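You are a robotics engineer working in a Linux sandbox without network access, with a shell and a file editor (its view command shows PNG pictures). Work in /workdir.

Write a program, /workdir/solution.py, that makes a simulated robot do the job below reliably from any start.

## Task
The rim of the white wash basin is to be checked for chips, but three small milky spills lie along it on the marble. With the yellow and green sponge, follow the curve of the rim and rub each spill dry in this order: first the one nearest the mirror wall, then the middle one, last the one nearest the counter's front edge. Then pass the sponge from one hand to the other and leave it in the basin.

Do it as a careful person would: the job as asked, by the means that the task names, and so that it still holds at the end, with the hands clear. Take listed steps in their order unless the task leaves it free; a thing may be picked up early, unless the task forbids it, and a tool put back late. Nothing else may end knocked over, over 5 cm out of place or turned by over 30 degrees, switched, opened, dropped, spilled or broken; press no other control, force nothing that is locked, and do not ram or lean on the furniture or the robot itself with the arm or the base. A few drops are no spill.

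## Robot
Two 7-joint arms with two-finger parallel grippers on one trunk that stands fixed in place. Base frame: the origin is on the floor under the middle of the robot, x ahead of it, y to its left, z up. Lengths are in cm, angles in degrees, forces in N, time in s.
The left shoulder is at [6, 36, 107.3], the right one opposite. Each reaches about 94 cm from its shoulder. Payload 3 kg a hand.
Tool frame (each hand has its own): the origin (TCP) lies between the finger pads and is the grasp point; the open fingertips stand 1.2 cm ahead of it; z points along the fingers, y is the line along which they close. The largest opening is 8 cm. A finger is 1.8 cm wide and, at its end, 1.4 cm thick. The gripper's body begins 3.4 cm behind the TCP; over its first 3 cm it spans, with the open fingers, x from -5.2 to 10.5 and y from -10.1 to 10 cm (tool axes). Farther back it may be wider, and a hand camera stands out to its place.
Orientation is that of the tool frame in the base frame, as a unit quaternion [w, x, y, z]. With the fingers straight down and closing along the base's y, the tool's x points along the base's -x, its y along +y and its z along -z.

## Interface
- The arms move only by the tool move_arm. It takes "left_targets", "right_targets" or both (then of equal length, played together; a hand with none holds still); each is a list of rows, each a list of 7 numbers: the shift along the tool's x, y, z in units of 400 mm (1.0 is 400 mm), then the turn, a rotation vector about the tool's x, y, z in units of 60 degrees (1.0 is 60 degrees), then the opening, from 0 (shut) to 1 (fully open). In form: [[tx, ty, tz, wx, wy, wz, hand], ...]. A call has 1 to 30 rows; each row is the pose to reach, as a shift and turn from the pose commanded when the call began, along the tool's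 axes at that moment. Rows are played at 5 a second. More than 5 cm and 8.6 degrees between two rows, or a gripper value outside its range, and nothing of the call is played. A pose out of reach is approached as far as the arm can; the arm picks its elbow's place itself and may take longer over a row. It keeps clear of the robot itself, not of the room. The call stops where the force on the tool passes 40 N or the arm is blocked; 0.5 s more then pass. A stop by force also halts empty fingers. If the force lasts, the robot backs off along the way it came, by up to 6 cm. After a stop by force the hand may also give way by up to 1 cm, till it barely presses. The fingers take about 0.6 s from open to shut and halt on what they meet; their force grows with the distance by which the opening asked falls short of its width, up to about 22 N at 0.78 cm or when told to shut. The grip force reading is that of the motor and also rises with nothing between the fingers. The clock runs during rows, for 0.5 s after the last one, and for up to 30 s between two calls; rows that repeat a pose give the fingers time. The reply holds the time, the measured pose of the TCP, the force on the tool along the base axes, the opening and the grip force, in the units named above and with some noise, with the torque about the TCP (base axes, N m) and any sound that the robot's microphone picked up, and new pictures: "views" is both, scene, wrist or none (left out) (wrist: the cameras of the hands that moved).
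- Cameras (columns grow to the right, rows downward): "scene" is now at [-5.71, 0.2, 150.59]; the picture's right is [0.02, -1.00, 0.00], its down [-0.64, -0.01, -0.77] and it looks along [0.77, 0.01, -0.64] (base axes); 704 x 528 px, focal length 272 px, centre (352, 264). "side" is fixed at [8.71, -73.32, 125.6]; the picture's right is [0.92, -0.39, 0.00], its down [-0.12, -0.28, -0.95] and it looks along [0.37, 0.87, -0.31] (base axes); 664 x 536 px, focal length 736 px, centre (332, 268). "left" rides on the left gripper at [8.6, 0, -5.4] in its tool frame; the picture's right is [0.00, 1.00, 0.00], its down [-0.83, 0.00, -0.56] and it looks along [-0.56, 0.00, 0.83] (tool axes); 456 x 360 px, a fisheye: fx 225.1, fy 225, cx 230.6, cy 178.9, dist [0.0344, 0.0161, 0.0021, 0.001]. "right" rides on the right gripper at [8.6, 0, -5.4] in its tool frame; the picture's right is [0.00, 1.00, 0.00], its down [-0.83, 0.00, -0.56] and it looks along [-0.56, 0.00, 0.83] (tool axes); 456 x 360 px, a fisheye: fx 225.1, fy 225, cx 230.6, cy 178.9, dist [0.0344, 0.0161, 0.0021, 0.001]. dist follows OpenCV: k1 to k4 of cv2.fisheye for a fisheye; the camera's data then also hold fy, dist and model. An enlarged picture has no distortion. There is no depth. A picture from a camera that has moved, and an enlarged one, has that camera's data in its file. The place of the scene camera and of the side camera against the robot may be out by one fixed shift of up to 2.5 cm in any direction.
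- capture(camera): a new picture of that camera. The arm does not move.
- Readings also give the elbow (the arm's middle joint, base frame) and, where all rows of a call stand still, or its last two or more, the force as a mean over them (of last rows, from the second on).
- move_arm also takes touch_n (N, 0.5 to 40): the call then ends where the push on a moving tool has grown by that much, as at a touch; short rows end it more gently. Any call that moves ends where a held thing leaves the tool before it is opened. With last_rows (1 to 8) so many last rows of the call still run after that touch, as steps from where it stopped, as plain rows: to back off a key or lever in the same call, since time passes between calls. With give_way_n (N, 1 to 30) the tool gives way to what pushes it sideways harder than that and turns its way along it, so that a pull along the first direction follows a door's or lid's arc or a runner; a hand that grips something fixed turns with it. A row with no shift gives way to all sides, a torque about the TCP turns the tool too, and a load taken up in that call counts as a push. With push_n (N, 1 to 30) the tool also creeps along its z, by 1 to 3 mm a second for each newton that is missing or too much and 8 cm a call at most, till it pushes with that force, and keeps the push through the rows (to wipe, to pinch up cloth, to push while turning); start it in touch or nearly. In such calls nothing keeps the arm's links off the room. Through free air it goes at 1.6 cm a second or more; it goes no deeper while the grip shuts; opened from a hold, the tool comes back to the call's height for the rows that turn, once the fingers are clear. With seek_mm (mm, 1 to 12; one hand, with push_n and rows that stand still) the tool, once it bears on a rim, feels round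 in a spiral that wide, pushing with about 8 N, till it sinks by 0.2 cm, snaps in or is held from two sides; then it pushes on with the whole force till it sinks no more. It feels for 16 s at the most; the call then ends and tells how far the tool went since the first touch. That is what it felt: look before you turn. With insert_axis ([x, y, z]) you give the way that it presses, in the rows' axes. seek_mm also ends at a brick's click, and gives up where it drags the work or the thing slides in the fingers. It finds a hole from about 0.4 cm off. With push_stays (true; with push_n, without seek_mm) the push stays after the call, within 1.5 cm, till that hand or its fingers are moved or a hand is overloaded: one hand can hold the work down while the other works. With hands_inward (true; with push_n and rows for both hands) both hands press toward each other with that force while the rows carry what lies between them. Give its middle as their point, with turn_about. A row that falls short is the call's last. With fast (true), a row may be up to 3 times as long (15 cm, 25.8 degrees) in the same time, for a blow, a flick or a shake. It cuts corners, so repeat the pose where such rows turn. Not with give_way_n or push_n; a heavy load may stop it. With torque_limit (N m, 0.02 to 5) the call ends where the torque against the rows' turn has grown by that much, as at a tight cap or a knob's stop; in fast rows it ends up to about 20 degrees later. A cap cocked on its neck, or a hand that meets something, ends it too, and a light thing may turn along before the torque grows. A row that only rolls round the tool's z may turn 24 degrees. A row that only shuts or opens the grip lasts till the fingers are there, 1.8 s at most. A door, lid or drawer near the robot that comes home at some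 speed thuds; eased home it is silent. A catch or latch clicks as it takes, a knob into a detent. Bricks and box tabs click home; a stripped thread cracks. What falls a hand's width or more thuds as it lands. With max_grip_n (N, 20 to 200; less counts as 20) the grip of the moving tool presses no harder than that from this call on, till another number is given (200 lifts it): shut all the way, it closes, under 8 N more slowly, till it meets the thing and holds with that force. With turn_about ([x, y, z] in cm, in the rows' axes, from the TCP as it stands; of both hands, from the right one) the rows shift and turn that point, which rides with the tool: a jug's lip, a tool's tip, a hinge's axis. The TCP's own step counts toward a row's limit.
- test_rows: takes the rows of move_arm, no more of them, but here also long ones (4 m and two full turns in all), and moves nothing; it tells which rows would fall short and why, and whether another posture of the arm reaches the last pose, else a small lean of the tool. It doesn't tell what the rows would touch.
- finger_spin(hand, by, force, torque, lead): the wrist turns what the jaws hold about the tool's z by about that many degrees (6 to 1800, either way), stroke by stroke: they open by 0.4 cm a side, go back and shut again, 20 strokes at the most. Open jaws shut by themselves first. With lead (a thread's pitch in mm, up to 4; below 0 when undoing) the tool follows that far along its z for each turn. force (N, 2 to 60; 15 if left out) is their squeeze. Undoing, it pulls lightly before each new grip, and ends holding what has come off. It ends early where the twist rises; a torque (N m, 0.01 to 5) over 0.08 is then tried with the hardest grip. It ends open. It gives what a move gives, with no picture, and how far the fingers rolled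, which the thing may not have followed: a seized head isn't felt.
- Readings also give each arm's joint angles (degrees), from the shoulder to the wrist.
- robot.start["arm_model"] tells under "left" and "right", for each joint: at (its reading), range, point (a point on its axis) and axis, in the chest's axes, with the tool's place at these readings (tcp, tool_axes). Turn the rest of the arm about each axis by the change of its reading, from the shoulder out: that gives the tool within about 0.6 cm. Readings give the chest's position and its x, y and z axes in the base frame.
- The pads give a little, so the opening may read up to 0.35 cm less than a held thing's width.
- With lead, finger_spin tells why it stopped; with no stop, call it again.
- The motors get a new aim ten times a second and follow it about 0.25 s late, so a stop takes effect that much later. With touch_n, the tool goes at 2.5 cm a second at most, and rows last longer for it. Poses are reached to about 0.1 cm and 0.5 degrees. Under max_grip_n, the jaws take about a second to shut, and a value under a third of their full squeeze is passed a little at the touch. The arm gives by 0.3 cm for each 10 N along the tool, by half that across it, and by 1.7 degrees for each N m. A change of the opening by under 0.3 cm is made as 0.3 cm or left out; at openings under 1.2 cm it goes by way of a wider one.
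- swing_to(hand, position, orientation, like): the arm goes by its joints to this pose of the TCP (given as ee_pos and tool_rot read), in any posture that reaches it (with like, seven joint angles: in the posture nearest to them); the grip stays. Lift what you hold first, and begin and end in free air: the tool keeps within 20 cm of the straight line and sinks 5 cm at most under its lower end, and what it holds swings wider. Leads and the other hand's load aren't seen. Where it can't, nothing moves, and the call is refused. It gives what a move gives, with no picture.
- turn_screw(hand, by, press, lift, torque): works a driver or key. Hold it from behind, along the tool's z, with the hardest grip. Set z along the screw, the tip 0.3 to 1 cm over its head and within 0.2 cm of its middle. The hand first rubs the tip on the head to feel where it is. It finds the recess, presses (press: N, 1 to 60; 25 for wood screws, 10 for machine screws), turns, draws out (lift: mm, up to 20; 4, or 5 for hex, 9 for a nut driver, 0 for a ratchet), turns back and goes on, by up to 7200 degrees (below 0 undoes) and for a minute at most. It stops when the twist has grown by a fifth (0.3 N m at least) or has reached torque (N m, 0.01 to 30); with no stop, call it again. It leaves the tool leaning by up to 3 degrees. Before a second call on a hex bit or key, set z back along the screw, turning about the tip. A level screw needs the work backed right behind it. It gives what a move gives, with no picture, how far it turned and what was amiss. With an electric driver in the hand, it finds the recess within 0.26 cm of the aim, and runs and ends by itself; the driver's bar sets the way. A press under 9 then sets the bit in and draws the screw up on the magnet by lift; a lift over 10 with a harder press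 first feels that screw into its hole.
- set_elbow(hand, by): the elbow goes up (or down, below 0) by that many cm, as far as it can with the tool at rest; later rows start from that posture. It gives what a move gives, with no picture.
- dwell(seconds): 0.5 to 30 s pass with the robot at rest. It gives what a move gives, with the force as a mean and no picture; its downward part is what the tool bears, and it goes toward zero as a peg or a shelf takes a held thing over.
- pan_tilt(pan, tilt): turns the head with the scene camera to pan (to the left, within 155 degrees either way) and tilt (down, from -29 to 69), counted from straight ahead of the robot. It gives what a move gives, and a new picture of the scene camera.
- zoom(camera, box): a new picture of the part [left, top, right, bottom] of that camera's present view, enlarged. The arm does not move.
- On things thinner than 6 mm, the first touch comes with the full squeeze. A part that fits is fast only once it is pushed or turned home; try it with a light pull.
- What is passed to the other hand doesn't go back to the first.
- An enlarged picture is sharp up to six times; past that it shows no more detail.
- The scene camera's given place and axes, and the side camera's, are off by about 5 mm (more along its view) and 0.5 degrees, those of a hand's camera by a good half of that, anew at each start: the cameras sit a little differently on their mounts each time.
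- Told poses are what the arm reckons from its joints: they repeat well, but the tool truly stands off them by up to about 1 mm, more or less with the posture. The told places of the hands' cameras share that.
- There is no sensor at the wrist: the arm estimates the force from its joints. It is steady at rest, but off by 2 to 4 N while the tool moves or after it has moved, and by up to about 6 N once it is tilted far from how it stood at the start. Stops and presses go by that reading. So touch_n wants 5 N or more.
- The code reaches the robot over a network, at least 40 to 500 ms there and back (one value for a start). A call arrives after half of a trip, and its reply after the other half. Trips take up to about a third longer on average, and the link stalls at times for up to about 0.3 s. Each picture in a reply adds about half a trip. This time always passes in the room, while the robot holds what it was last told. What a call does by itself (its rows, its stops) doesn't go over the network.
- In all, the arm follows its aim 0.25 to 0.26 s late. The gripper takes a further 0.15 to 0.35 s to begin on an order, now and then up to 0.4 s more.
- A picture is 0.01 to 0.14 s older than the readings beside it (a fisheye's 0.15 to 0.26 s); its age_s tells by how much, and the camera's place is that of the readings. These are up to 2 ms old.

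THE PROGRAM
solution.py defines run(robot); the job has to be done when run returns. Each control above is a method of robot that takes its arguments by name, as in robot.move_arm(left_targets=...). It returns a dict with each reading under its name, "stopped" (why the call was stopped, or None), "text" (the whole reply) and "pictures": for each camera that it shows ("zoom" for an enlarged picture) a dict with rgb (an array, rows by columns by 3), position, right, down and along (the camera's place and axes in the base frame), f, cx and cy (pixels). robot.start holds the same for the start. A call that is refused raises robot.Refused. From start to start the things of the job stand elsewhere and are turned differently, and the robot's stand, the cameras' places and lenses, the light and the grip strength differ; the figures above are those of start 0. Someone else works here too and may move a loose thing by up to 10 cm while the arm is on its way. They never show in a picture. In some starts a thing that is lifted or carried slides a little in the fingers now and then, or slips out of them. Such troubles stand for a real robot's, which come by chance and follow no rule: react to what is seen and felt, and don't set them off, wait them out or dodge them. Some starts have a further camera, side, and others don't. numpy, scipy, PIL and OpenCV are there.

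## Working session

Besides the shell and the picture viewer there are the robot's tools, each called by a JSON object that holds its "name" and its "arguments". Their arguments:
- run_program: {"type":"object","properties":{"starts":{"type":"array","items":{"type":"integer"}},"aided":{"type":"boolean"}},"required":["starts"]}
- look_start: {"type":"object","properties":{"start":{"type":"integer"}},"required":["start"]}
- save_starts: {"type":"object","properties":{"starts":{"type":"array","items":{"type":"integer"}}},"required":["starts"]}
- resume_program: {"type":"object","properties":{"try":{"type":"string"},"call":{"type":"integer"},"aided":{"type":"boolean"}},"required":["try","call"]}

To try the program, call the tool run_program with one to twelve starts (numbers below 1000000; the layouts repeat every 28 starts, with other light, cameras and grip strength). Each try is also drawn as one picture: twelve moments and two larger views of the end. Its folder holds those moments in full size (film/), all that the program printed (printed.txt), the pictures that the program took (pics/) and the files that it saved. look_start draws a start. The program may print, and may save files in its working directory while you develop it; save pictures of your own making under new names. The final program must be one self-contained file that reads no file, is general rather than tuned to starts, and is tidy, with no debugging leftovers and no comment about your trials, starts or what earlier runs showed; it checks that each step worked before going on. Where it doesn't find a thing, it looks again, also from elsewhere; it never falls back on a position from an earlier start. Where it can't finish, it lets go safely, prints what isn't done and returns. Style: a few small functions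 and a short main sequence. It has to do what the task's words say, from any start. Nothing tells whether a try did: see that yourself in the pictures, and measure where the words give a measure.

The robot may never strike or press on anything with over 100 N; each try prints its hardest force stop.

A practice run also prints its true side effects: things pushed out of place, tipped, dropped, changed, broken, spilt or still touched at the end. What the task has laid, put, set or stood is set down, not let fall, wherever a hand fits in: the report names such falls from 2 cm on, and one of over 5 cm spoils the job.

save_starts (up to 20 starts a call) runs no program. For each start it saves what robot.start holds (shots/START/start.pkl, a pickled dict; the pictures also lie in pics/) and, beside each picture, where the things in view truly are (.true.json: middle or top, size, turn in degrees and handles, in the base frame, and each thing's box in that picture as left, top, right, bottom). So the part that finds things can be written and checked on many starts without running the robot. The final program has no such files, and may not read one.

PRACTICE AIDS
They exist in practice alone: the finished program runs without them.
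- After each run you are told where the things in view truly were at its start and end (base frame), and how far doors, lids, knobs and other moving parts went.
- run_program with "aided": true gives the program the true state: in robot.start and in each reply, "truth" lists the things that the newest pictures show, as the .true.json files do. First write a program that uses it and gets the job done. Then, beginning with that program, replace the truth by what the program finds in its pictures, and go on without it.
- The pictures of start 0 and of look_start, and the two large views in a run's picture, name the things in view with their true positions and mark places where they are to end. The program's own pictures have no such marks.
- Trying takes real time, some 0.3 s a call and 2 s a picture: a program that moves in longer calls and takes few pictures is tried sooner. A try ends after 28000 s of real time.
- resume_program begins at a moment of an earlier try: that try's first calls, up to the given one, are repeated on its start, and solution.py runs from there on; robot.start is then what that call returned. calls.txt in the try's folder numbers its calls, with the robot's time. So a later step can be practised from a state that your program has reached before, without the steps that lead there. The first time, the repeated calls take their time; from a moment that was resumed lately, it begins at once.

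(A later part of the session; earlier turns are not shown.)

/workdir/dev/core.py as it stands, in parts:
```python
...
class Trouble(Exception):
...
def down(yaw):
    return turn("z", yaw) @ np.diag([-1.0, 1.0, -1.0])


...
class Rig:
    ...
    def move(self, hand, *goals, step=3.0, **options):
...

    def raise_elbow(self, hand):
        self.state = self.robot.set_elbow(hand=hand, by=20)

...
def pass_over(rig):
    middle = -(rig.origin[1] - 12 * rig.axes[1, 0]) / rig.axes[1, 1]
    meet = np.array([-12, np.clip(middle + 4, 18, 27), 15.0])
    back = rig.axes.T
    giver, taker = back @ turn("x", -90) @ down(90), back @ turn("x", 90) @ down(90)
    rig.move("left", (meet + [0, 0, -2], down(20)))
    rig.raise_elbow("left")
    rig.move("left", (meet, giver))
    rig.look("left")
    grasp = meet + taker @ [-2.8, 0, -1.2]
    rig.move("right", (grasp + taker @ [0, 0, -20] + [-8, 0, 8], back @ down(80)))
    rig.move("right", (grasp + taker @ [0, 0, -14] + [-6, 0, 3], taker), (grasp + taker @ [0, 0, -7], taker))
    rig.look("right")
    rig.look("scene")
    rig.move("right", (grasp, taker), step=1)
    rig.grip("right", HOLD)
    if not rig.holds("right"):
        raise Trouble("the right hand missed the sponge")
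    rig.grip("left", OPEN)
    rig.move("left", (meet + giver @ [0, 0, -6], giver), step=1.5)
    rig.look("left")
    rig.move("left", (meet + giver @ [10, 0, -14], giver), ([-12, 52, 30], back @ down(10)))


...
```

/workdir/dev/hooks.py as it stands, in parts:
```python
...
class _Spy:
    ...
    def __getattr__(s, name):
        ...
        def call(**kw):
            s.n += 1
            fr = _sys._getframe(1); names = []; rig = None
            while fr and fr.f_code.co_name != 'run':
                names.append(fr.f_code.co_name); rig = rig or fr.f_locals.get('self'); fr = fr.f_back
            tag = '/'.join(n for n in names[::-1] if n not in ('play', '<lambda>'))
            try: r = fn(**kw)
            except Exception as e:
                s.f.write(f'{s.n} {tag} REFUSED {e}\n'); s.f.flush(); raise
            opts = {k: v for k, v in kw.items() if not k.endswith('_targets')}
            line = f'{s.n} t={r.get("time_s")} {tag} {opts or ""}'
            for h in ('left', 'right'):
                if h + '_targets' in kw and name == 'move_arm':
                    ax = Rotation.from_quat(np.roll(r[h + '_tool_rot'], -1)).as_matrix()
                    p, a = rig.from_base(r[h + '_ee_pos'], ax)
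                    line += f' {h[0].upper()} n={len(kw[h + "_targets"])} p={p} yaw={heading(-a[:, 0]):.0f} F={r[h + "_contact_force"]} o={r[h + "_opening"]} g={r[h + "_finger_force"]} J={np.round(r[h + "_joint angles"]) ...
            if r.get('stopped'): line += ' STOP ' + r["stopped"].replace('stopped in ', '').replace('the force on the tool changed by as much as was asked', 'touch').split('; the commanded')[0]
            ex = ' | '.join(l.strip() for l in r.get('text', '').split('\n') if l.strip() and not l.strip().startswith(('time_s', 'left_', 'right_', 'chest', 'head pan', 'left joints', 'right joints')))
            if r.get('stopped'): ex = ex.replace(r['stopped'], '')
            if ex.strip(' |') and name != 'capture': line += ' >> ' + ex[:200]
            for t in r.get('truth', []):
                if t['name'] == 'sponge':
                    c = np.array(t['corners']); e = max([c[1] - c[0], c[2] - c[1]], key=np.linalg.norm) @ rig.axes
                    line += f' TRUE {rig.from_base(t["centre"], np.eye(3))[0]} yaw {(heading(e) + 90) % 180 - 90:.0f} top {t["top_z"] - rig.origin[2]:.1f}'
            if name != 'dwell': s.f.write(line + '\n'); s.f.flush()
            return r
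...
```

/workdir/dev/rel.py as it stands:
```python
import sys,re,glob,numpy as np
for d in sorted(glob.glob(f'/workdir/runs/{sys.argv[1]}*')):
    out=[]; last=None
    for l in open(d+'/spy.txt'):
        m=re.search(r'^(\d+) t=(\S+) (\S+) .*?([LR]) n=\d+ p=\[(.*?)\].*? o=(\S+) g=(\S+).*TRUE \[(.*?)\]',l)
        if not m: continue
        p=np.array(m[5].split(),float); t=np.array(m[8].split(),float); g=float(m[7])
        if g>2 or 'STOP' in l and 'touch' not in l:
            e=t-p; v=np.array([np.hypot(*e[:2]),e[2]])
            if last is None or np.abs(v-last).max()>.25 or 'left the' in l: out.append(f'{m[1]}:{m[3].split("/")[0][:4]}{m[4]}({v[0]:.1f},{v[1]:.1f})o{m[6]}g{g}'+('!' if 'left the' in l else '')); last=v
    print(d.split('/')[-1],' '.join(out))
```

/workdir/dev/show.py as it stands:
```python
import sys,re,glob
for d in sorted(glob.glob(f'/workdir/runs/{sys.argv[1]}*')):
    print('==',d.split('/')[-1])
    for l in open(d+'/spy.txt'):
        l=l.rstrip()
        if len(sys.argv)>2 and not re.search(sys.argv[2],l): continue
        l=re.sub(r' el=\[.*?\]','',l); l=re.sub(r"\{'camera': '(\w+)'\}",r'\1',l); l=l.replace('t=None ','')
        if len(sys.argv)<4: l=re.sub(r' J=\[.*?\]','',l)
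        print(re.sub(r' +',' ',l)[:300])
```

{"name": "run_program", "arguments": {"starts": [4,5,6,9,10,11,12,13,14,15], "aided": true}}

```text
start 4: the program ran to its end; ended at 173 s after 103 calls; force stops 0; side effects: none; picture: runs/013_start4/film.png
truly, at the start (base frame, cm): sponge middle [64.5, 16.7, 91.1]; wash basin top [56.5, -26.5, 73.8], turned 180.0 degrees; hair gel tube middle [76.2, 26.4, 101.5], turned -135.0 degrees; herb tonic bottle middle [80.7, 23.5, 97.9], turned -110.0 degrees; deodorant stick middle [76.4, 34.3, 98.5], turned -110.0 degrees; body foam can middle [81.3, 30.0, 100.3], turned -110.0 degrees; lace pattern basket middle [80.0, 34.2, 95.9], turned 173.0 degrees; basin plug rod middle [80.4, -29.3, 95.8], slid to -0.0 (shut 0.0, open 2.0); mouthwash bottle middle [81.6, 37.5, 100.1], turned -100.0 degrees; basin hot tap middle [80.5, -18.8, 95.9], turned to 0.0 degrees (shut 0.0, open 180.0); basin cold tap middle [79.7, -39.2, 95.9], turned to 0.0 degrees (shut 0.0, open 180.0); dental floss card middle [77.0, 40.8, 96.8], turned -95.0 degrees; ribbed rinse cup middle [84.4, 1.2, 95.8], turned 180.0 degrees; hair wax tin middle [85.4, 9.5, 92.3], turned -120.0 degrees; basin plug middle [56.5, -26.5, 74.8], slid to 0.8 (shut 0.0, open 0.8); soap pump middle [82.5, -50.3, 110.3], slid to -0.0 (shut 0.0, open 1.3)
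truly, at the end (base frame, cm): sponge middle [54.7, -20.2, 75.4]; wash basin top [56.5, -26.5, 73.8], turned 180.0 degrees; door lever middle [27.6, 54.5, 110.0], turned to -0.0 degrees (shut 0.0, open 35.0); hair gel tube middle [76.2, 26.4, 101.5], turned -135.0 degrees; deodorant stick middle [76.4, 34.3, 98.5], turned -110.0 degrees; body foam can middle [81.3, 30.0, 100.3], turned -110.0 degrees; herb tonic bottle middle [80.7, 23.5, 97.9], turned -110.0 degrees; dental floss card middle [77.0, 40.8, 96.8], turned -95.0 degrees; mouthwash bottle middle [81.6, 37.5, 100.1], turned -100.0 degrees; lace pattern basket middle [80.0, 34.2, 95.9], turned 173.0 degrees; lamp lead middle [84.2, 35.0, 138.1]; basin plug middle [56.5, -26.5, 74.8], slid to 0.8 (shut 0.0, open 0.8)
truly, parts that move: basin plug rod slides from 0 (shut) to 20 (open) mm: -0 at the start, -0 to -0 on the way, -0 at the end; basin hot tap turns from 0 (shut) to 180 (open) degrees: 0 at the start, 0 to 0 on the way, 0 at the end; basin cold tap turns from 0 (shut) to 180 (open) degrees: 0 at the start, 0 to 0 on the way, 0 at the end; basin plug slides from 0 (shut) to 8 (open) mm: 8 at the start, 8 to 8 on the way, 8 at the end; soap pump slides from 0 (shut) to 13 (open) mm: -0 at the start, -0 to -0 on the way, -0 at the end; door lever turns from 0 (shut) to 35 (open) degrees: -0 at the start, -0 to -0 on the way, -0 at the end

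start 5: the program ran to its end; ended at 153 s after 83 calls; force stops 0; side effects: door is still touched; sponge is still touched; picture: runs/013_start5/film.png
truly, at the start (base frame, cm): sponge middle [27.5, 53.5, 91.1]; wash basin top [62.2, 24.8, 73.8], turned -135.0 degrees; hair gel tube middle [38.7, 76.1, 101.5], turned -90.0 degrees; ribbed rinse cup middle [62.4, 64.1, 95.8], turned -135.0 degrees; herb tonic bottle middle [43.9, 77.3, 97.9], turned -65.0 degrees; hair wax tin middle [57.2, 70.7, 92.3], turned -75.0 degrees; basin hot tap middle [73.7, 47.2, 95.9], turned to 0.0 degrees (shut 0.0, open 180.0); body foam can middle [39.8, 82.3, 100.3], turned -65.0 degrees; deodorant stick middle [33.3, 81.8, 98.5], turned -65.0 degrees
truly, at the end (base frame, cm): sponge middle [41.3, 28.0, 104.3]; wash basin top [62.2, 24.8, 73.8], turned -135.0 degrees; hair gel tube middle [38.7, 76.1, 101.5], turned -90.0 degrees; deodorant stick middle [33.3, 81.8, 98.5], turned -65.0 degrees; herb tonic bottle middle [43.9, 77.3, 97.9], turned -65.0 degrees; basin plug middle [62.2, 24.8, 74.8], slid to 0.8 (shut 0.0, open 0.8); basin hot tap middle [73.7, 47.2, 95.9], turned to 0.0 degrees (shut 0.0, open 180.0); body foam can middle [39.8, 82.3, 100.3], turned -65.0 degrees; lace pattern basket middle [35.9, 84.3, 95.9], turned -142.0 degrees; basin plug rod middle [81.1, 39.7, 95.8], slid to -0.0 (shut 0.0, open 2.0); door lever middle [-15.5, 61.6, 110.0], turned to -0.0 degrees (shut 0.0, open 35.0); ribbed rinse cup middle [62.4, 64.1, 95.8], turned -135.0 degrees; mouthwash bottle middle [34.7, 87.8, 100.1], turned -55.0 degrees; dental floss card middle [29.0, 86.8, 96.8], turned -50.0 degrees; lamp lead middle [38.3, 87.8, 138.1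]
truly, parts that move: basin hot tap turns from 0 (shut) to 180 (open) degrees: 0 at the start, 0 to 0 on the way, 0 at the end; basin plug rod slides from 0 (shut) to 20 (open) mm: -0 at the start, -0 to -0 on the way, -0 at the end; basin plug slides from 0 (shut) to 8 (open) mm: 8 at the start, 8 to 8 on the way, 8 at the end; basin cold tap turns from 0 (shut) to 180 (open) degrees: 0 at the start, 0 to 0 on the way, 0 at the end; door lever turns from 0 (shut) to 35 (open) degrees: -0 at the start, -0 to -0 on the way, -0 at the end
Not done: the left arm stopped in row 20 (left hand): the arm was blocked; the commanded pose is now the measured one

start 6: the program ran to its end; ended at 180 s after 104 calls; force stops 0; side effects: none; picture: runs/013_start6/film.png
truly, at the start (base frame, cm): sponge middle [69.4, 19.4, 91.1]; wash basin top [61.5, -21.5, 73.8], turned 180.0 degrees; hair gel tube middle [81.2, 31.4, 101.5], turned -135.0 degrees; basin plug rod middle [85.4, -24.3, 95.8], slid to -0.0 (shut 0.0, open 2.0); basin cold tap middle [84.7, -34.2, 95.9], turned to 0.0 degrees (shut 0.0, open 180.0); deodorant stick middle [81.4, 39.3, 98.5], turned -110.0 degrees; basin hot tap middle [85.5, -13.8, 95.9], turned to 0.0 degrees (shut 0.0, open 180.0); herb tonic bottle middle [85.7, 28.5, 97.9], turned -110.0 degrees; body foam can middle [86.3, 35.0, 100.3], turned -110.0 degrees; door lever middle [32.6, 59.5, 110.0], turned to -0.0 degrees (shut 0.0, open 35.0); dental floss card middle [82.0, 45.8, 96.8], turned -95.0 degrees; lace pattern basket middle [85.0, 39.2, 95.9], turned 173.0 degrees; liquid soap bottle middle [87.9, -45.6, 98.7], turned -125.0 degrees; mouthwash bottle middle [86.6, 42.5, 100.1], turned -100.0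 degrees; green basin cloth middle [90.8, -21.7, 90.5], its own corners [[91.1, -14.8, 89.6], [90.9, -28.1, 89.6], [88.0, -28.9, 91.2], [87.3, -15.6, 91.0]], 34% lying open; deodorant can middle [88.3, 49.1, 97.1], turned -100.0 degrees
truly, at the end (base frame, cm): sponge middle [60.0, -15.9, 75.7]; wash basin top [61.5, -21.5, 73.8], turned 180.0 degrees; door lever middle [32.6, 59.5, 110.0], turned to -0.0 degrees (shut 0.0, open 35.0); hair gel tube middle [81.2, 31.4, 101.5], turned -135.0 degrees; deodorant stick middle [81.4, 39.3, 98.5], turned -110.0 degrees; body foam can middle [86.3, 35.0, 100.3], turned -110.0 degrees; herb tonic bottle middle [85.7, 28.5, 97.9], turned -110.0 degrees; dental floss card middle [82.0, 45.8, 96.8], turned -95.0 degrees; mouthwash bottle middle [86.6, 42.5, 100.1], turned -100.0 degrees; lace pattern basket middle [85.0, 39.2, 95.9], turned 173.0 degrees; lamp lead middle [89.2, 40.0, 138.1]; basin plug middle [61.5, -21.5, 74.8], slid to 0.8 (shut 0.0, open 0.8)
truly, parts that move: basin plug rod slides from 0 (shut) to 20 (open) mm: -0 at the start, -0 to -0 on the way, -0 at the end; basin cold tap turns from 0 (shut) to 180 (open) degrees: 0 at the start, 0 to 0 on the way, 0 at the end; basin hot tap turns from 0 (shut) to 180 (open) degrees: 0 at the start, 0 to 0 on the way, 0 at the end; door lever turns from 0 (shut) to 35 (open) degrees: -0 at the start, -0 to -0 on the way, -0 at the end; soap pump slides from 0 (shut) to 13 (open) mm: -0 at the start, -0 to -0 on the way, -0 at the end; basin plug slides from 0 (shut) to 8 (open) mm: 8 at the start, 8 to 8 on the way, 8 at the end

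start 9: the program ran to its end; ended at 172 s after 93 calls; force stops 0; side effects: none; picture: runs/013_start9/film.png
truly, at the start (base frame, cm): sponge middle [53.2, 24.0, 91.1]; wash basin top [56.5, -21.5, 73.8], turned 180.0 degrees; hair gel tube middle [76.2, 31.4, 101.5], turned -135.0 degrees; deodorant stick middle [76.4, 39.3, 98.5], turned -110.0 degrees; herb tonic bottle middle [80.7, 28.5, 97.9], turned -110.0 degrees; body foam can middle [81.3, 35.0, 100.3], turned -110.0 degrees; lace pattern basket middle [80.0, 39.2, 95.9], turned 173.0 degrees; mouthwash bottle middle [81.6, 42.5, 100.1], turned -100.0 degrees; dental floss card middle [77.0, 45.8, 96.8], turned -95.0 degrees; basin hot tap middle [80.5, -13.8, 95.9], turned to 0.0 degrees (shut 0.0, open 180.0); basin plug rod middle [80.4, -24.3, 95.8], slid to -0.0 (shut 0.0, open 2.0); deodorant can middle [83.3, 49.1, 97.1], turned -100.0 degrees; hair wax tin middle [85.4, 14.5, 92.3], turned -120.0 degrees; basin cold tap middle [79.7, -34.2, 95.9], turned to 0.0 degrees (shut 0.0, open 180.0); basin plug middle [56.5, -21.5, 74.8], slid to 0.8 (shut 0.0, open 0.8); ribbed rinse cup middle [84.4, 6.2, 95.8], turned 180.0 degrees
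truly, at the end (base frame, cm): sponge middle [55.0, -15.2, 75.4]; wash basin top [56.5, -21.5, 73.8], turned 180.0 degrees; door lever middle [27.6, 59.5, 110.0], turned to -0.0 degrees (shut 0.0, open 35.0); hair gel tube middle [76.2, 31.4, 101.5], turned -135.0 degrees; deodorant stick middle [76.4, 39.3, 98.5], turned -110.0 degrees; body foam can middle [81.3, 35.0, 100.3], turned -110.0 degrees; herb tonic bottle middle [80.7, 28.5, 97.9], turned -110.0 degrees; dental floss card middle [77.0, 45.8, 96.8], turned -95.0 degrees; mouthwash bottle middle [81.6, 42.5, 100.1], turned -100.0 degrees; lace pattern basket middle [80.0, 39.2, 95.9], turned 173.0 degrees; lamp lead middle [84.2, 40.0, 138.1]
truly, parts that move: basin hot tap turns from 0 (shut) to 180 (open) degrees: 0 at the start, 0 to 0 on the way, 0 at the end; basin plug rod slides from 0 (shut) to 20 (open) mm: -0 at the start, -0 to -0 on the way, -0 at the end; basin cold tap turns from 0 (shut) to 180 (open) degrees: 0 at the start, 0 to 0 on the way, 0 at the end; basin plug slides from 0 (shut) to 8 (open) mm: 8 at the start, 8 to 8 on the way, 8 at the end; door lever turns from 0 (shut) to 35 (open) degrees: -0 at the start, -0 to -0 on the way, -0 at the end; washing machine power key slides from 0 (shut) to 4 (open) mm: -0 at the start, -0 to -0 on the way, -0 at the end; soap pump slides from 0 (shut) to 13 (open) mm: -0 at the start, -0 to -0 on the way, -0 at the end; washing machine soap drawer slides from 0 (shut) to 150 (open) mm: 0 at the start, 0 to 0 on the way, 0 at the end

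start 10: the program ran to its end; ended at 166 s after 102 calls; force stops 0; side effects: none; picture: runs/013_start10/film.png
truly, at the start (base frame, cm): sponge middle [62.7, 21.0, 91.1]; wash basin top [56.5, -26.5, 73.8], turned -180.0 degrees; hair gel tube middle [76.2, 26.4, 101.5], turned -135.0 degrees; deodorant stick middle [76.4, 34.3, 98.5], turned -110.0 degrees; herb tonic bottle middle [80.7, 23.5, 97.9], turned -110.0 degrees; body foam can middle [81.3, 30.0, 100.3], turned -110.0 degrees; basin plug rod middle [80.4, -29.3, 95.8], slid to -0.0 (shut 0.0, open 2.0); basin hot tap middle [80.5, -18.8, 95.9], turned to 0.0 degrees (shut 0.0, open 180.0); basin cold tap middle [79.7, -39.2, 95.9], turned to 0.0 degrees (shut 0.0, open 180.0); lace pattern basket middle [80.0, 34.2, 95.9], turned 173.0 degrees; mouthwash bottle middle [81.6, 37.5, 100.1], turned -100.0 degrees; soap pump middle [82.5, -50.2, 110.3], slid to -0.0 (shut 0.0, open 1.3); dental floss card middle [76.9, 40.8, 96.8], turned -95.0 degrees; ribbed rinse cup middle [84.4, 1.2, 95.8], turned -180.0 degrees; hair wax tin middle [85.4, 9.5, 92.3], turned -120.0 degrees; lamp lead middle [84.2, 35.0, 138.1]
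truly, at the end (base frame, cm): sponge middle [55.2, -20.1, 75.4]; wash basin top [56.5, -26.5, 73.8], turned -180.0 degrees; door lever middle [27.6, 54.5, 110.0], turned to -0.0 degrees (shut 0.0, open 35.0); hair gel tube middle [76.2, 26.4, 101.5], turned -135.0 degrees; deodorant stick middle [76.4, 34.3, 98.5], turned -110.0 degrees; body foam can middle [81.3, 30.0, 100.3], turned -110.0 degrees; herb tonic bottle middle [80.7, 23.5, 97.9], turned -110.0 degrees; dental floss card middle [76.9, 40.8, 96.8], turned -95.0 degrees; mouthwash bottle middle [81.6, 37.5, 100.1], turned -100.0 degrees; lace pattern basket middle [80.0, 34.2, 95.9], turned 173.0 degrees; lamp lead middle [84.2, 35.0, 138.1]; basin plug middle [56.5, -26.5, 74.8], slid to 0.8 (shut 0.0, open 0.8)
truly, parts that move: basin plug rod slides from 0 (shut) to 20 (open) mm: -0 at the start, -0 to -0 on the way, -0 at the end; basin hot tap turns from 0 (shut) to 180 (open) degrees: 0 at the start, 0 to 0 on the way, 0 at the end; basin cold tap turns from 0 (shut) to 180 (open) degrees: 0 at the start, 0 to 0 on the way, 0 at the end; soap pump slides from 0 (shut) to 13 (open) mm: -0 at the start, -0 to -0 on the way, -0 at the end; door lever turns from 0 (shut) to 35 (open) degrees: -0 at the start, -0 to -0 on the way, -0 at the end; basin plug slides from 0 (shut) to 8 (open) mm: 8 at the start, 8 to 8 on the way, 8 at the end

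start 11: the program ran to its end; ended at 164 s after 95 calls; force stops 0; side effects: none; picture: runs/013_start11/film.png
truly, at the start (base frame, cm): sponge middle [59.3, 24.6, 91.1]; wash basin top [56.5, -21.5, 73.8], turned 180.0 degrees; hair gel tube middle [76.2, 31.4, 101.5], turned -135.0 degrees; deodorant stick middle [76.4, 39.3, 98.5], turned -110.0 degrees; basin plug rod middle [80.4, -24.3, 95.8], slid to -0.0 (shut 0.0, open 2.0); basin cold tap middle [79.7, -34.2, 95.9], turned to 0.0 degrees (shut 0.0, open 180.0); herb tonic bottle middle [80.7, 28.5, 97.9], turned -110.0 degrees; body foam can middle [81.3, 35.0, 100.3], turned -110.0 degrees; basin hot tap middle [80.5, -13.8, 95.9], turned to 0.0 degrees (shut 0.0, open 180.0); lace pattern basket middle [80.0, 39.2, 95.9], turned 173.0 degrees; dental floss card middle [77.0, 45.8, 96.8], turned -95.0 degrees; mouthwash bottle middle [81.6, 42.5, 100.1], turned -100.0 degrees; green basin cloth middle [85.8, -21.7, 90.5], its own corners [[86.1, -14.8, 89.6], [85.9, -28.1, 89.6], [83.0, -28.9, 91.2], [82.3, -15.6, 91.0]], 34% lying open; liquid soap bottle middle [82.9, -45.6, 98.7], turned -125.0 degrees; deodorant can middle [83.3, 49.1, 97.1], turned -100.0 degrees; basin plug middle [56.5, -21.5, 74.8], slid to 0.8 (shut 0.0, open 0.8)
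truly, at the end (base frame, cm): sponge middle [55.4, -15.6, 75.4]; wash basin top [56.5, -21.5, 73.8], turned 180.0 degrees; door lever middle [27.6, 59.5, 110.0], turned to -0.0 degrees (shut 0.0, open 35.0); hair gel tube middle [76.2, 31.4, 101.5], turned -135.0 degrees; deodorant stick middle [76.4, 39.3, 98.5], turned -110.0 degrees; body foam can middle [81.3, 35.0, 100.3], turned -110.0 degrees; herb tonic bottle middle [80.7, 28.5, 97.9], turned -110.0 degrees; dental floss card middle [77.0, 45.8, 96.8], turned -95.0 degrees; mouthwash bottle middle [81.6, 42.5, 100.1], turned -100.0 degrees; lace pattern basket middle [80.0, 39.2, 95.9], turned 173.0 degrees; lamp lead middle [84.2, 40.0, 138.1]; basin plug middle [56.5, -21.5, 74.8], slid to 0.8 (shut 0.0, open 0.8)
truly, parts that move: basin plug rod slides from 0 (shut) to 20 (open) mm: -0 at the start, -0 to -0 on the way, -0 at the end; basin cold tap turns from 0 (shut) to 180 (open) degrees: 0 at the start, 0 to 0 on the way, 0 at the end; basin hot tap turns from 0 (shut) to 180 (open) degrees: 0 at the start, 0 to 0 on the way, 0 at the end; basin plug slides from 0 (shut) to 8 (open) mm: 8 at the start, 8 to 8 on the way, 8 at the end; door lever turns from 0 (shut) to 35 (open) degrees: -0 at the start, -0 to -0 on the way, -0 at the end; soap pump slides from 0 (shut) to 13 (open) mm: -0 at the start, -0 to -0 on the way, -0 at the end

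start 12: the program ran to its end; ended at 165 s after 93 calls; force stops 0; side effects: none; picture: runs/013_start12/film.png
truly, at the start (base frame, cm): sponge middle [48.7, 27.0, 91.1]; wash basin top [51.5, -21.5, 73.8], turned 180.0 degrees; hair gel tube middle [71.2, 31.4, 101.5], turned -135.0 degrees; deodorant stick middle [71.4, 39.3, 98.5], turned -110.0 degrees; body foam can middle [76.3, 35.0, 100.3], turned -110.0 degrees; herb tonic bottle middle [75.7, 28.5, 97.9], turned -110.0 degrees; mouthwash bottle middle [76.6, 42.5, 100.1], turned -100.0 degrees; lace pattern basket middle [75.0, 39.2, 95.9], turned 173.0 degrees; basin hot tap middle [75.5, -13.8, 95.9], turned to 0.0 degrees (shut 0.0, open 180.0); basin plug rod middle [75.4, -24.3, 95.8], slid to -0.0 (shut 0.0, open 2.0); dental floss card middle [72.0, 45.8, 96.8], turned -95.0 degrees; basin cold tap middle [74.7, -34.2, 95.9], turned to 0.0 degrees (shut 0.0, open 180.0); soap pump middle [77.5, -45.2, 110.3], slid to -0.0 (shut 0.0, open 1.3); hair wax tin middle [80.4, 14.5, 92.3], turned -120.0 degrees; ribbed rinse cup middle [79.4, 6.2, 95.8], turned 180.0 degrees; deodorant can middle [78.3, 49.1, 97.1], turned -100.0 degrees
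truly, at the end (base frame, cm): sponge middle [50.0, -14.9, 75.4]; wash basin top [51.5, -21.5, 73.8], turned 180.0 degrees; door lever middle [22.6, 59.5, 110.0], turned to -0.0 degrees (shut 0.0, open 35.0); hair gel tube middle [71.2, 31.4, 101.5], turned -135.0 degrees; deodorant stick middle [71.4, 39.3, 98.5], turned -110.0 degrees; body foam can middle [76.3, 35.0, 100.3], turned -110.0 degrees; herb tonic bottle middle [75.7, 28.5, 97.9], turned -110.0 degrees; dental floss card middle [72.0, 45.8, 96.8], turned -95.0 degrees; mouthwash bottle middle [76.6, 42.5, 100.1], turned -100.0 degrees; lace pattern basket middle [75.0, 39.2, 95.9], turned 173.0 degrees
truly, parts that move: basin hot tap turns from 0 (shut) to 180 (open) degrees: 0 at the start, 0 to 0 on the way, 0 at the end; basin plug rod slides from 0 (shut) to 20 (open) mm: -0 at the start, -0 to -0 on the way, -0 at the end; basin cold tap turns from 0 (shut) to 180 (open) degrees: 0 at the start, 0 to 0 on the way, 0 at the end; soap pump slides from 0 (shut) to 13 (open) mm: -0 at the start, -0 to -0 on the way, -0 at the end; door lever turns from 0 (shut) to 35 (open) degrees: -0 at the start, -0 to -0 on the way, -0 at the end; basin plug slides from 0 (shut) to 8 (open) mm: 8 at the start, 8 to 8 on the way, 8 at the end

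start 13: the program ran to its end; ended at 186 s after 93 calls; force stops 0; side effects: none; picture: runs/013_start13/film.png
truly, at the start (base frame, cm): sponge middle [50.8, 24.6, 91.1]; wash basin top [56.5, -21.5, 73.8], turned -180.0 degrees; basin hot tap middle [80.5, -13.8, 95.9], turned to 0.0 degrees (shut 0.0, open 180.0); basin plug rod middle [80.4, -24.3, 95.8], slid to -0.0 (shut 0.0, open 2.0); basin cold tap middle [79.7, -34.2, 95.9], turned to 0.0 degrees (shut 0.0, open 180.0); hair gel tube middle [76.2, 31.4, 101.5], turned -135.0 degrees; herb tonic bottle middle [80.7, 28.5, 97.9], turned -110.0 degrees; soap pump middle [82.5, -45.2, 110.3], slid to -0.0 (shut 0.0, open 1.3); deodorant stick middle [76.4, 39.3, 98.5], turned -110.0 degrees; green basin cloth middle [85.8, -21.7, 90.5], its own corners [[86.1, -14.8, 89.6], [85.9, -28.1, 89.6], [83.0, -28.9, 91.2], [82.4, -15.5, 91.0]], 34% lying open; basin plug middle [56.5, -21.5, 74.8], slid to 0.8 (shut 0.0, open 0.8); body foam can middle [81.3, 35.0, 100.3], turned -110.0 degrees; ribbed rinse cup middle [84.4, 6.2, 95.8], turned -180.0 degrees; liquid soap bottle middle [82.9, -45.6, 98.7], turned -125.0 degrees; lamp lead middle [84.2, 40.0, 138.1]; lace pattern basket middle [80.0, 39.2, 95.9], turned 173.0 degrees
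truly, at the end (base frame, cm): sponge middle [55.5, -14.9, 75.4]; wash basin top [56.5, -21.5, 73.8], turned -180.0 degrees; door lever middle [27.6, 59.5, 110.0], turned to -0.0 degrees (shut 0.0, open 35.0); hair gel tube middle [76.2, 31.4, 101.5], turned -135.0 degrees; deodorant stick middle [76.4, 39.3, 98.5], turned -110.0 degrees; body foam can middle [81.3, 35.0, 100.3], turned -110.0 degrees; herb tonic bottle middle [80.7, 28.5, 97.9], turned -110.0 degrees; dental floss card middle [76.9, 45.8, 96.8], turned -95.0 degrees; mouthwash bottle middle [81.6, 42.5, 100.1], turned -100.0 degrees; lace pattern basket middle [80.0, 39.2, 95.9], turned 173.0 degrees; lamp lead middle [84.2, 40.0, 138.1]; basin plug middle [56.5, -21.5, 74.8], slid to 0.8 (shut 0.0, open 0.8)
truly, parts that move: basin hot tap turns from 0 (shut) to 180 (open) degrees: 0 at the start, 0 to 0 on the way, 0 at the end; basin plug rod slides from 0 (shut) to 20 (open) mm: -0 at the start, -0 to -0 on the way, -0 at the end; basin cold tap turns from 0 (shut) to 180 (open) degrees: 0 at the start, 0 to 0 on the way, 0 at the end; soap pump slides from 0 (shut) to 13 (open) mm: -0 at the start, -0 to -0 on the way, -0 at the end; basin plug slides from 0 (shut) to 8 (open) mm: 8 at the start, 8 to 8 on the way, 8 at the end; door lever turns from 0 (shut) to 35 (open) degrees: -0 at the start, -0 to -0 on the way, -0 at the end

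start 14: the program ran to its end; ended at 144 s after 93 calls; force stops 0; side effects: none; picture: runs/013_start14/film.png
truly, at the start (base frame, cm): sponge middle [52.1, 23.8, 91.1]; wash basin top [56.5, -21.5, 73.8], turned 180.0 degrees; hair gel tube middle [76.2, 31.4, 101.5], turned -135.0 degrees; deodorant stick middle [76.4, 39.3, 98.5], turned -110.0 degrees; herb tonic bottle middle [80.7, 28.5, 97.9], turned -110.0 degrees; body foam can middle [81.3, 35.0, 100.3], turned -110.0 degrees; basin hot tap middle [80.5, -13.8, 95.9], turned to 0.0 degrees (shut 0.0, open 180.0); lace pattern basket middle [80.0, 39.2, 95.9], turned 173.0 degrees; basin plug rod middle [80.4, -24.3, 95.8], slid to -0.0 (shut 0.0, open 2.0); dental floss card middle [77.0, 45.8, 96.8], turned -95.0 degrees; mouthwash bottle middle [81.6, 42.5, 100.1], turned -100.0 degrees; basin plug middle [56.5, -21.5, 74.8], slid to 0.8 (shut 0.0, open 0.8); ribbed rinse cup middle [84.4, 6.2, 95.8], turned 180.0 degrees; hair wax tin middle [85.4, 14.5, 92.3], turned -120.0 degrees; basin cold tap middle [79.7, -34.2, 95.9], turned to 0.0 degrees (shut 0.0, open 180.0); door lever middle [27.6, 59.5, 110.0], turned to -0.0 degrees (shut 0.0, open 35.0)
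truly, at the end (base frame, cm): sponge middle [55.0, -15.9, 75.4]; wash basin top [56.5, -21.5, 73.8], turned 180.0 degrees; door lever middle [27.6, 59.5, 110.0], turned to -0.0 degrees (shut 0.0, open 35.0); hair gel tube middle [76.2, 31.4, 101.5], turned -135.0 degrees; deodorant stick middle [76.4, 39.3, 98.5], turned -110.0 degrees; body foam can middle [81.3, 35.0, 100.3], turned -110.0 degrees; herb tonic bottle middle [80.7, 28.5, 97.9], turned -110.0 degrees; dental floss card middle [77.0, 45.8, 96.8], turned -95.0 degrees; mouthwash bottle middle [81.6, 42.5, 100.1], turned -100.0 degrees; lace pattern basket middle [80.0, 39.2, 95.9], turned 173.0 degrees; lamp lead middle [84.2, 40.0, 138.1]; basin plug middle [56.5, -21.5, 74.8], slid to 0.8 (shut 0.0, open 0.8)
truly, parts that move: basin hot tap turns from 0 (shut) to 180 (open) degrees: 0 at the start, 0 to 0 on the way, 0 at the end; basin plug rod slides from 0 (shut) to 20 (open) mm: -0 at the start, -0 to -0 on the way, -0 at the end; basin plug slides from 0 (shut) to 8 (open) mm: 8 at the start, 8 to 8 on the way, 8 at the end; basin cold tap turns from 0 (shut) to 180 (open) degrees: 0 at the start, 0 to 0 on the way, 0 at the end; door lever turns from 0 (shut) to 35 (open) degrees: -0 at the start, -0 to -0 on the way, -0 at the end; soap pump slides from 0 (shut) to 13 (open) mm: -0 at the start, -0 to -0 on the way, -0 at the end

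start 15: the program ran to its end; ended at 164 s after 103 calls; force stops 0; side effects: none; picture: runs/013_start15/film.png
truly, at the start (base frame, cm): sponge middle [63.4, 18.6, 91.1]; wash basin top [56.5, -21.5, 73.8], turned 180.0 degrees; basin plug rod middle [80.4, -24.3, 95.8], slid to -0.0 (shut 0.0, open 2.0); basin hot tap middle [80.5, -13.8, 95.9], turned to 0.0 degrees (shut 0.0, open 180.0); basin cold tap middle [79.7, -34.2, 95.9], turned to 0.0 degrees (shut 0.0, open 180.0); hair gel tube middle [76.2, 31.4, 101.5], turned -135.0 degrees; deodorant stick middle [76.4, 39.3, 98.5], turned -110.0 degrees; soap pump middle [82.5, -45.3, 110.3], slid to -0.0 (shut 0.0, open 1.3); basin plug middle [56.5, -21.5, 74.8], slid to 0.8 (shut 0.0, open 0.8); door lever middle [27.6, 59.5, 110.0], turned to -0.0 degrees (shut 0.0, open 35.0); herb tonic bottle middle [80.7, 28.5, 97.9], turned -110.0 degrees; body foam can middle [81.3, 35.0, 100.3], turned -110.0 degrees; green basin cloth middle [85.8, -21.7, 90.5], its own corners [[86.1, -14.8, 89.6], [85.9, -28.1, 89.6], [83.0, -28.9, 91.2], [82.3, -15.6, 91.0]], 34% lying open; liquid soap bottle middle [82.9, -45.6, 98.7], turned -125.0 degrees; lace pattern basket middle [80.0, 39.2, 95.9], turned 173.0 degrees; dental floss card middle [77.0, 45.8, 96.8], turned -95.0 degrees
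truly, at the end (base frame, cm): sponge middle [55.5, -15.2, 75.4]; wash basin top [56.5, -21.5, 73.8], turned 180.0 degrees; door lever middle [27.6, 59.5, 110.0], turned to -0.0 degrees (shut 0.0, open 35.0); hair gel tube middle [76.2, 31.4, 101.5], turned -135.0 degrees; deodorant stick middle [76.4, 39.3, 98.5], turned -110.0 degrees; body foam can middle [81.3, 35.0, 100.3], turned -110.0 degrees; herb tonic bottle middle [80.7, 28.5, 97.9], turned -110.0 degrees; dental floss card middle [77.0, 45.8, 96.8], turned -95.0 degrees; mouthwash bottle middle [81.6, 42.5, 100.1], turned -100.0 degrees; lace pattern basket middle [80.0, 39.2, 95.9], turned 173.0 degrees; lamp lead middle [84.2, 40.0, 138.1]; basin plug middle [56.5, -21.5, 74.8], slid to 0.8 (shut 0.0, open 0.8)
truly, parts that move: basin plug rod slides from 0 (shut) to 20 (open) mm: -0 at the start, -0 to -0 on the way, -0 at the end; basin hot tap turns from 0 (shut) to 180 (open) degrees: 0 at the start, 0 to 0 on the way, 0 at the end; basin cold tap turns from 0 (shut) to 180 (open) degrees: 0 at the start, 0 to 0 on the way, 0 at the end; soap pump slides from 0 (shut) to 13 (open) mm: -0 at the start, -0 to -0 on the way, -0 at the end; basin plug slides from 0 (shut) to 8 (open) mm: 8 at the start, 8 to 8 on the way, 8 at the end; door lever turns from 0 (shut) to 35 (open) degrees: -0 at the start, -0 to -0 on the way, -0 at the end
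```

```bash
cd /workdir; python3 dev/rel.py 013 | grep -c '!' ; python3 dev/show.py 013 'AB|hand frame|residue [0-9]|sponge\?' | awk '/==/{printf "\n%s ",$2;next} /AB/{printf "AB%.2f ",$3;next} /hand frame/{printf "[%s %s %s %s %.1f] ",$4,$5,$6,$7,$7;next} /residue/{printf "r%.2f ",$2;next} /sponge/{printf "s"}'; echo; python3 dev/show.py 013_start5 'pass' j | cut -c1-230; python3 dev/show.py 013_start4 'draw'| cut -c1-200; python3 dev/show.py 013_start6 'draw'| cut -c1-200
```

```text
2

013_start10 AB89.45 [56.14 -26.21 89.35] -2.096024930477163 -2.1] sssr0.00 r0.00 r0.00 
013_start11 AB89.12 [55.92 -21.63 89.42] -1.8972031474113462 -1.9] ssr0.00 r0.00 r0.00 
013_start12 AB89.19 [51. -20.73 89.49] -1.634048461914066 -1.6] ssr0.00 r0.00 r0.00 
013_start13 AB89.49 [56.69 -21.16 89.29] -1.894604146480607 -1.9] ssr0.00 r0.00 r0.00 
013_start14 AB89.68 [56.04 -22.2 88.98] -1.6328787803650113 -1.6] ssr0.00 r0.00 r0.00 
013_start15 AB89.62 [56.59 -21.46 89.22] -1.6886737942695687 -1.7] sssr0.00 r0.00 r0.00 
013_start4 AB89.66 [56.69 -26.35 88.56] -1.5986528396606694 -1.6] sssr0.00 r0.00 r0.00 
013_start5 AB88.87 [24.33 88.97] 44.11913502216339 [17.84 0.0] ssr0.00 r0.00 r0.08 
013_start6 AB89.18 [60.89 -22.22 89.18] -1.7484893798827874 -1.7] sssr0.00 r0.00 r0.00 
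013_start9 AB88.75 [56.09 -21.33 88.85] -2.1140842586755935 -2.1] ssr0.00 r0.00 r0.00 
== 013_start5
60 t=110.8 pass_over/move L n=4 p=[-12.1 18. 13. ] yaw=20 F=[-0.8, -1.4, -1.1] o=3.45 g=9.0 J=[ 31 -32 -19 156 -12 56 86] TRUE [-12.24 17.95 11.99] yaw 20 top 13.8
61 t=112.3 pass_over/raise_elbow {'hand': 'left', 'by': 20} >> left hand out of reach, approached as far as the arm can: row 1 TRUE [-12.17 17.88 11.99] yaw 20 top 13.7
62 t=116.4 pass_over/move L n=16 p=[-11.96 18. 15.09] yaw=136 F=[0.7, 1.6, 2.0] o=3.45 g=8.5 J=[ 33 -9 -56 152 67 96 34] TRUE [-12.79 17.23 15.19] yaw 50 top 20.1
64 pass_over/look left TRUE [-12.79 17.23 15.19] yaw 48 top 20.1
65 t=122.2 pass_over/move R n=14 p=[-34.74 2.87 25.79] yaw=36 F=[0.2, -1.3, -1.0] o=8.01 g=0.1 J=[ 56 -14 -4 122 -1 72 -27] TRUE [-12.72 17.31 15.19] yaw 48 top 20.0
66 t=127.4 pass_over/move R n=21 p=[-17.79 12.02 17.78] yaw=-180 F=[2.2, -0.5, 1.1] o=8.01 g=0.0 J=[ 110 24 -64 126 138 72 -136] TRUE [-12.72 17.31 15.19] yaw 50 top 20.0
68 pass_over/look right TRUE [-12.79 17.23 15.19] yaw 50 top 20.0
70 pass_over/look scene TRUE [-12.79 17.23 15.19] yaw 50 top 20.0
71 t=133.9 pass_over/move R n=8 p=[-12.8 17.1 17.75] yaw=-26 F=[1.2, -0.1, 0.1] o=8.01 g=0.2 J=[ 106 34 -58 114 145 68 -131] TRUE [-12.79 17.23 15.19] yaw 50 top 20.1
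72 t=136.3 pass_over/grip R n=3 p=[-12.83 17.14 17.8 ] yaw=57 F=[2.1, -0.4, 0.8] o=3.38 g=7.4 J=[ 106 33 -58 114 144 67 -131] TRUE [-12.79 17.23 14.99] yaw -44 top 20.0
73 t=138.4 pass_over/grip L n=3 p=[-11.95 18.02 15.04] yaw=-116 F=[2.1, 1.3, 2.0] o=7.97 g=0.0 J=[ 33 -9 -56 152 67 97 33] TRUE [-12.65 17.38 14.79] yaw -44 top 19.6
74 t=140.1 pass_over/move L n=4 p=[-7.91 22.36 15.03] yaw=-89 F=[0.3, 0.5, 3.1] o=7.97 g=0.1 J=[ 29 -1 -62 146 62 107 31] TRUE [-12.58 17.45 14.79] yaw -44 top 19.6
76 pass_over/look left TRUE [-12.58 17.45 14.79] yaw -44 top 19.6
77 t=146.9 pass_over/move L n=25 p=[-8.73 44.06 28.24] yaw=-17 F=[-0.4, -0.7, -0.2] o=7.97 g=0.0 J=[ 11 -53 -39 136 -6 111 21] STOP row 20 (left hand): the arm was blocked >> the left forearm leant on something, up to 15 N | stops
== 013_start4
25 t=26.5 fetch/draw_forward/grip L n=3 p=[-7. 36.09 30. ] yaw=-0 F=[0.5, -0.3, 0.9] o=2.0 g=0.1 TRUE [ 6.61 43.26 2.54] yaw -80 top 4.1
26 t=29.7 fetch/draw_forward/move L n=13 p=[ 9.04 43.79 6.54] yaw=-0 F=[-0.3, 0.6, 1.5] o=2.0 g=0.0 TRUE [ 6.61 43.26 2.54] yaw -80 top 4.1
27 t=32.6 fetch/draw_forward/feel_down/move {'touch_n': 6} L n=21 p=[ 9.12 43.83 5.17] yaw=0 F=[1.9, -0.3, 5.2] o=2.0 g=0.1 STOP row 11 (left hand): touch TRUE [ 6.61 43.26 2.54] yaw -80 top 4.2
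28 t=35.8 fetch/draw_forward/move L n=13 p=[-1.02 43.72 5.16] yaw=0 F=[1.2, -0.8, 5.2] o=2.0 g=0.1 TRUE [-3.19 43.18 2.54] yaw -80 top 4.1
29 t=36.8 fetch/draw_forward/rise/move L n=2 p=[-1.15 43.74 9.85] yaw=-0 F=[-0.1, 0.0, 0.2] o=2.0 g=0.1 TRUE [-3.39 43.18 2.54] yaw -80 top 4.1
== 013_start6
25 t=29.0 fetch/draw_forward/grip L n=3 p=[-7.05 35.99 29.98] yaw=-0 F=[-0.1, -0.1, 0.6] o=1.97 g=0.1 TRUE [ 7.24 41.86 1.92] yaw -54 top 3.5
26 t=33.0 fetch/draw_forward/move L n=13 p=[ 8.89 41.3 6.69] yaw=-0 F=[-0.5, 0.1, 0.6] o=1.97 g=0.0 TRUE [ 7.24 41.86 1.92] yaw -54 top 3.5
27 t=36.8 fetch/draw_forward/feel_down/move {'touch_n': 6} L n=21 p=[ 8.96 41.22 4.51] yaw=-0 F=[-0.6, -0.6, 4.3] o=1.97 g=0.0 STOP row 16 (left hand): touch TRUE [ 7.24 41.86 1.92] yaw -53 top 3.6
28 t=40.0 fetch/draw_forward/move L n=13 p=[-0.99 41.06 4.54] yaw=0 F=[1.7, 1.1, 4.9] o=1.97 g=0.0 TRUE [-2.26 41.67 1.92] yaw -52 top 3.8
29 t=41.0 fetch/draw_forward/rise/move L n=2 p=[-1.07 41.04 9.75] yaw=0 F=[0.1, -0.7, -0.5] o=1.97 g=0.1 TRUE [-2.56 41.66 1.92] yaw -52 top 3.5
```

```bash
cd /workdir; python3 - <<'E'
s=open('dev/core.py').read()
s=s.replace('''    def raise_elbow(self, hand):''','''    def swing(self, hand, place, axes):
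        self.state = self.robot.swing_to(
            hand=hand, position=(self.origin + self.axes @ place).tolist(), like=self.robot.start[hand + "_joint angles"],
            orientation=np.roll(Rotation.from_matrix(self.axes @ axes).as_quat(), 1).tolist())
        if self.state["stopped"]:
            raise Trouble(f"the {hand} arm {self.state['stopped']}")

    def raise_elbow(self, hand):''')
s=s.replace('''    rig.move("left", (meet + giver @ [10, 0, -14], giver), ([-12, 52, 30], back @ down(10)))''','''    rig.move("left", (meet + giver @ [12, 0, -10], giver))
    rig.swing("left", [-4, 52, 32], down(0))''')
open('dev/core.py','w').write(s)
h=open('dev/hooks.py').read()
h=h.replace("if h + '_targets' in kw and name == 'move_arm':","if h + '_targets' in kw and name == 'move_arm' or kw.get('hand') == h:").replace('n={len(kw[h + "_targets"])}','n={len(kw.get(h + "_targets", []))}').replace("if not k.endswith('_targets')}","if not k.endswith('_targets') and k not in ('position', 'orientation', 'like', 'hand')}")
open('dev/hooks.py','w').write(h)
E
cat dev/core.py dev/hooks.py > solution.py
```

```text
(no output)
```

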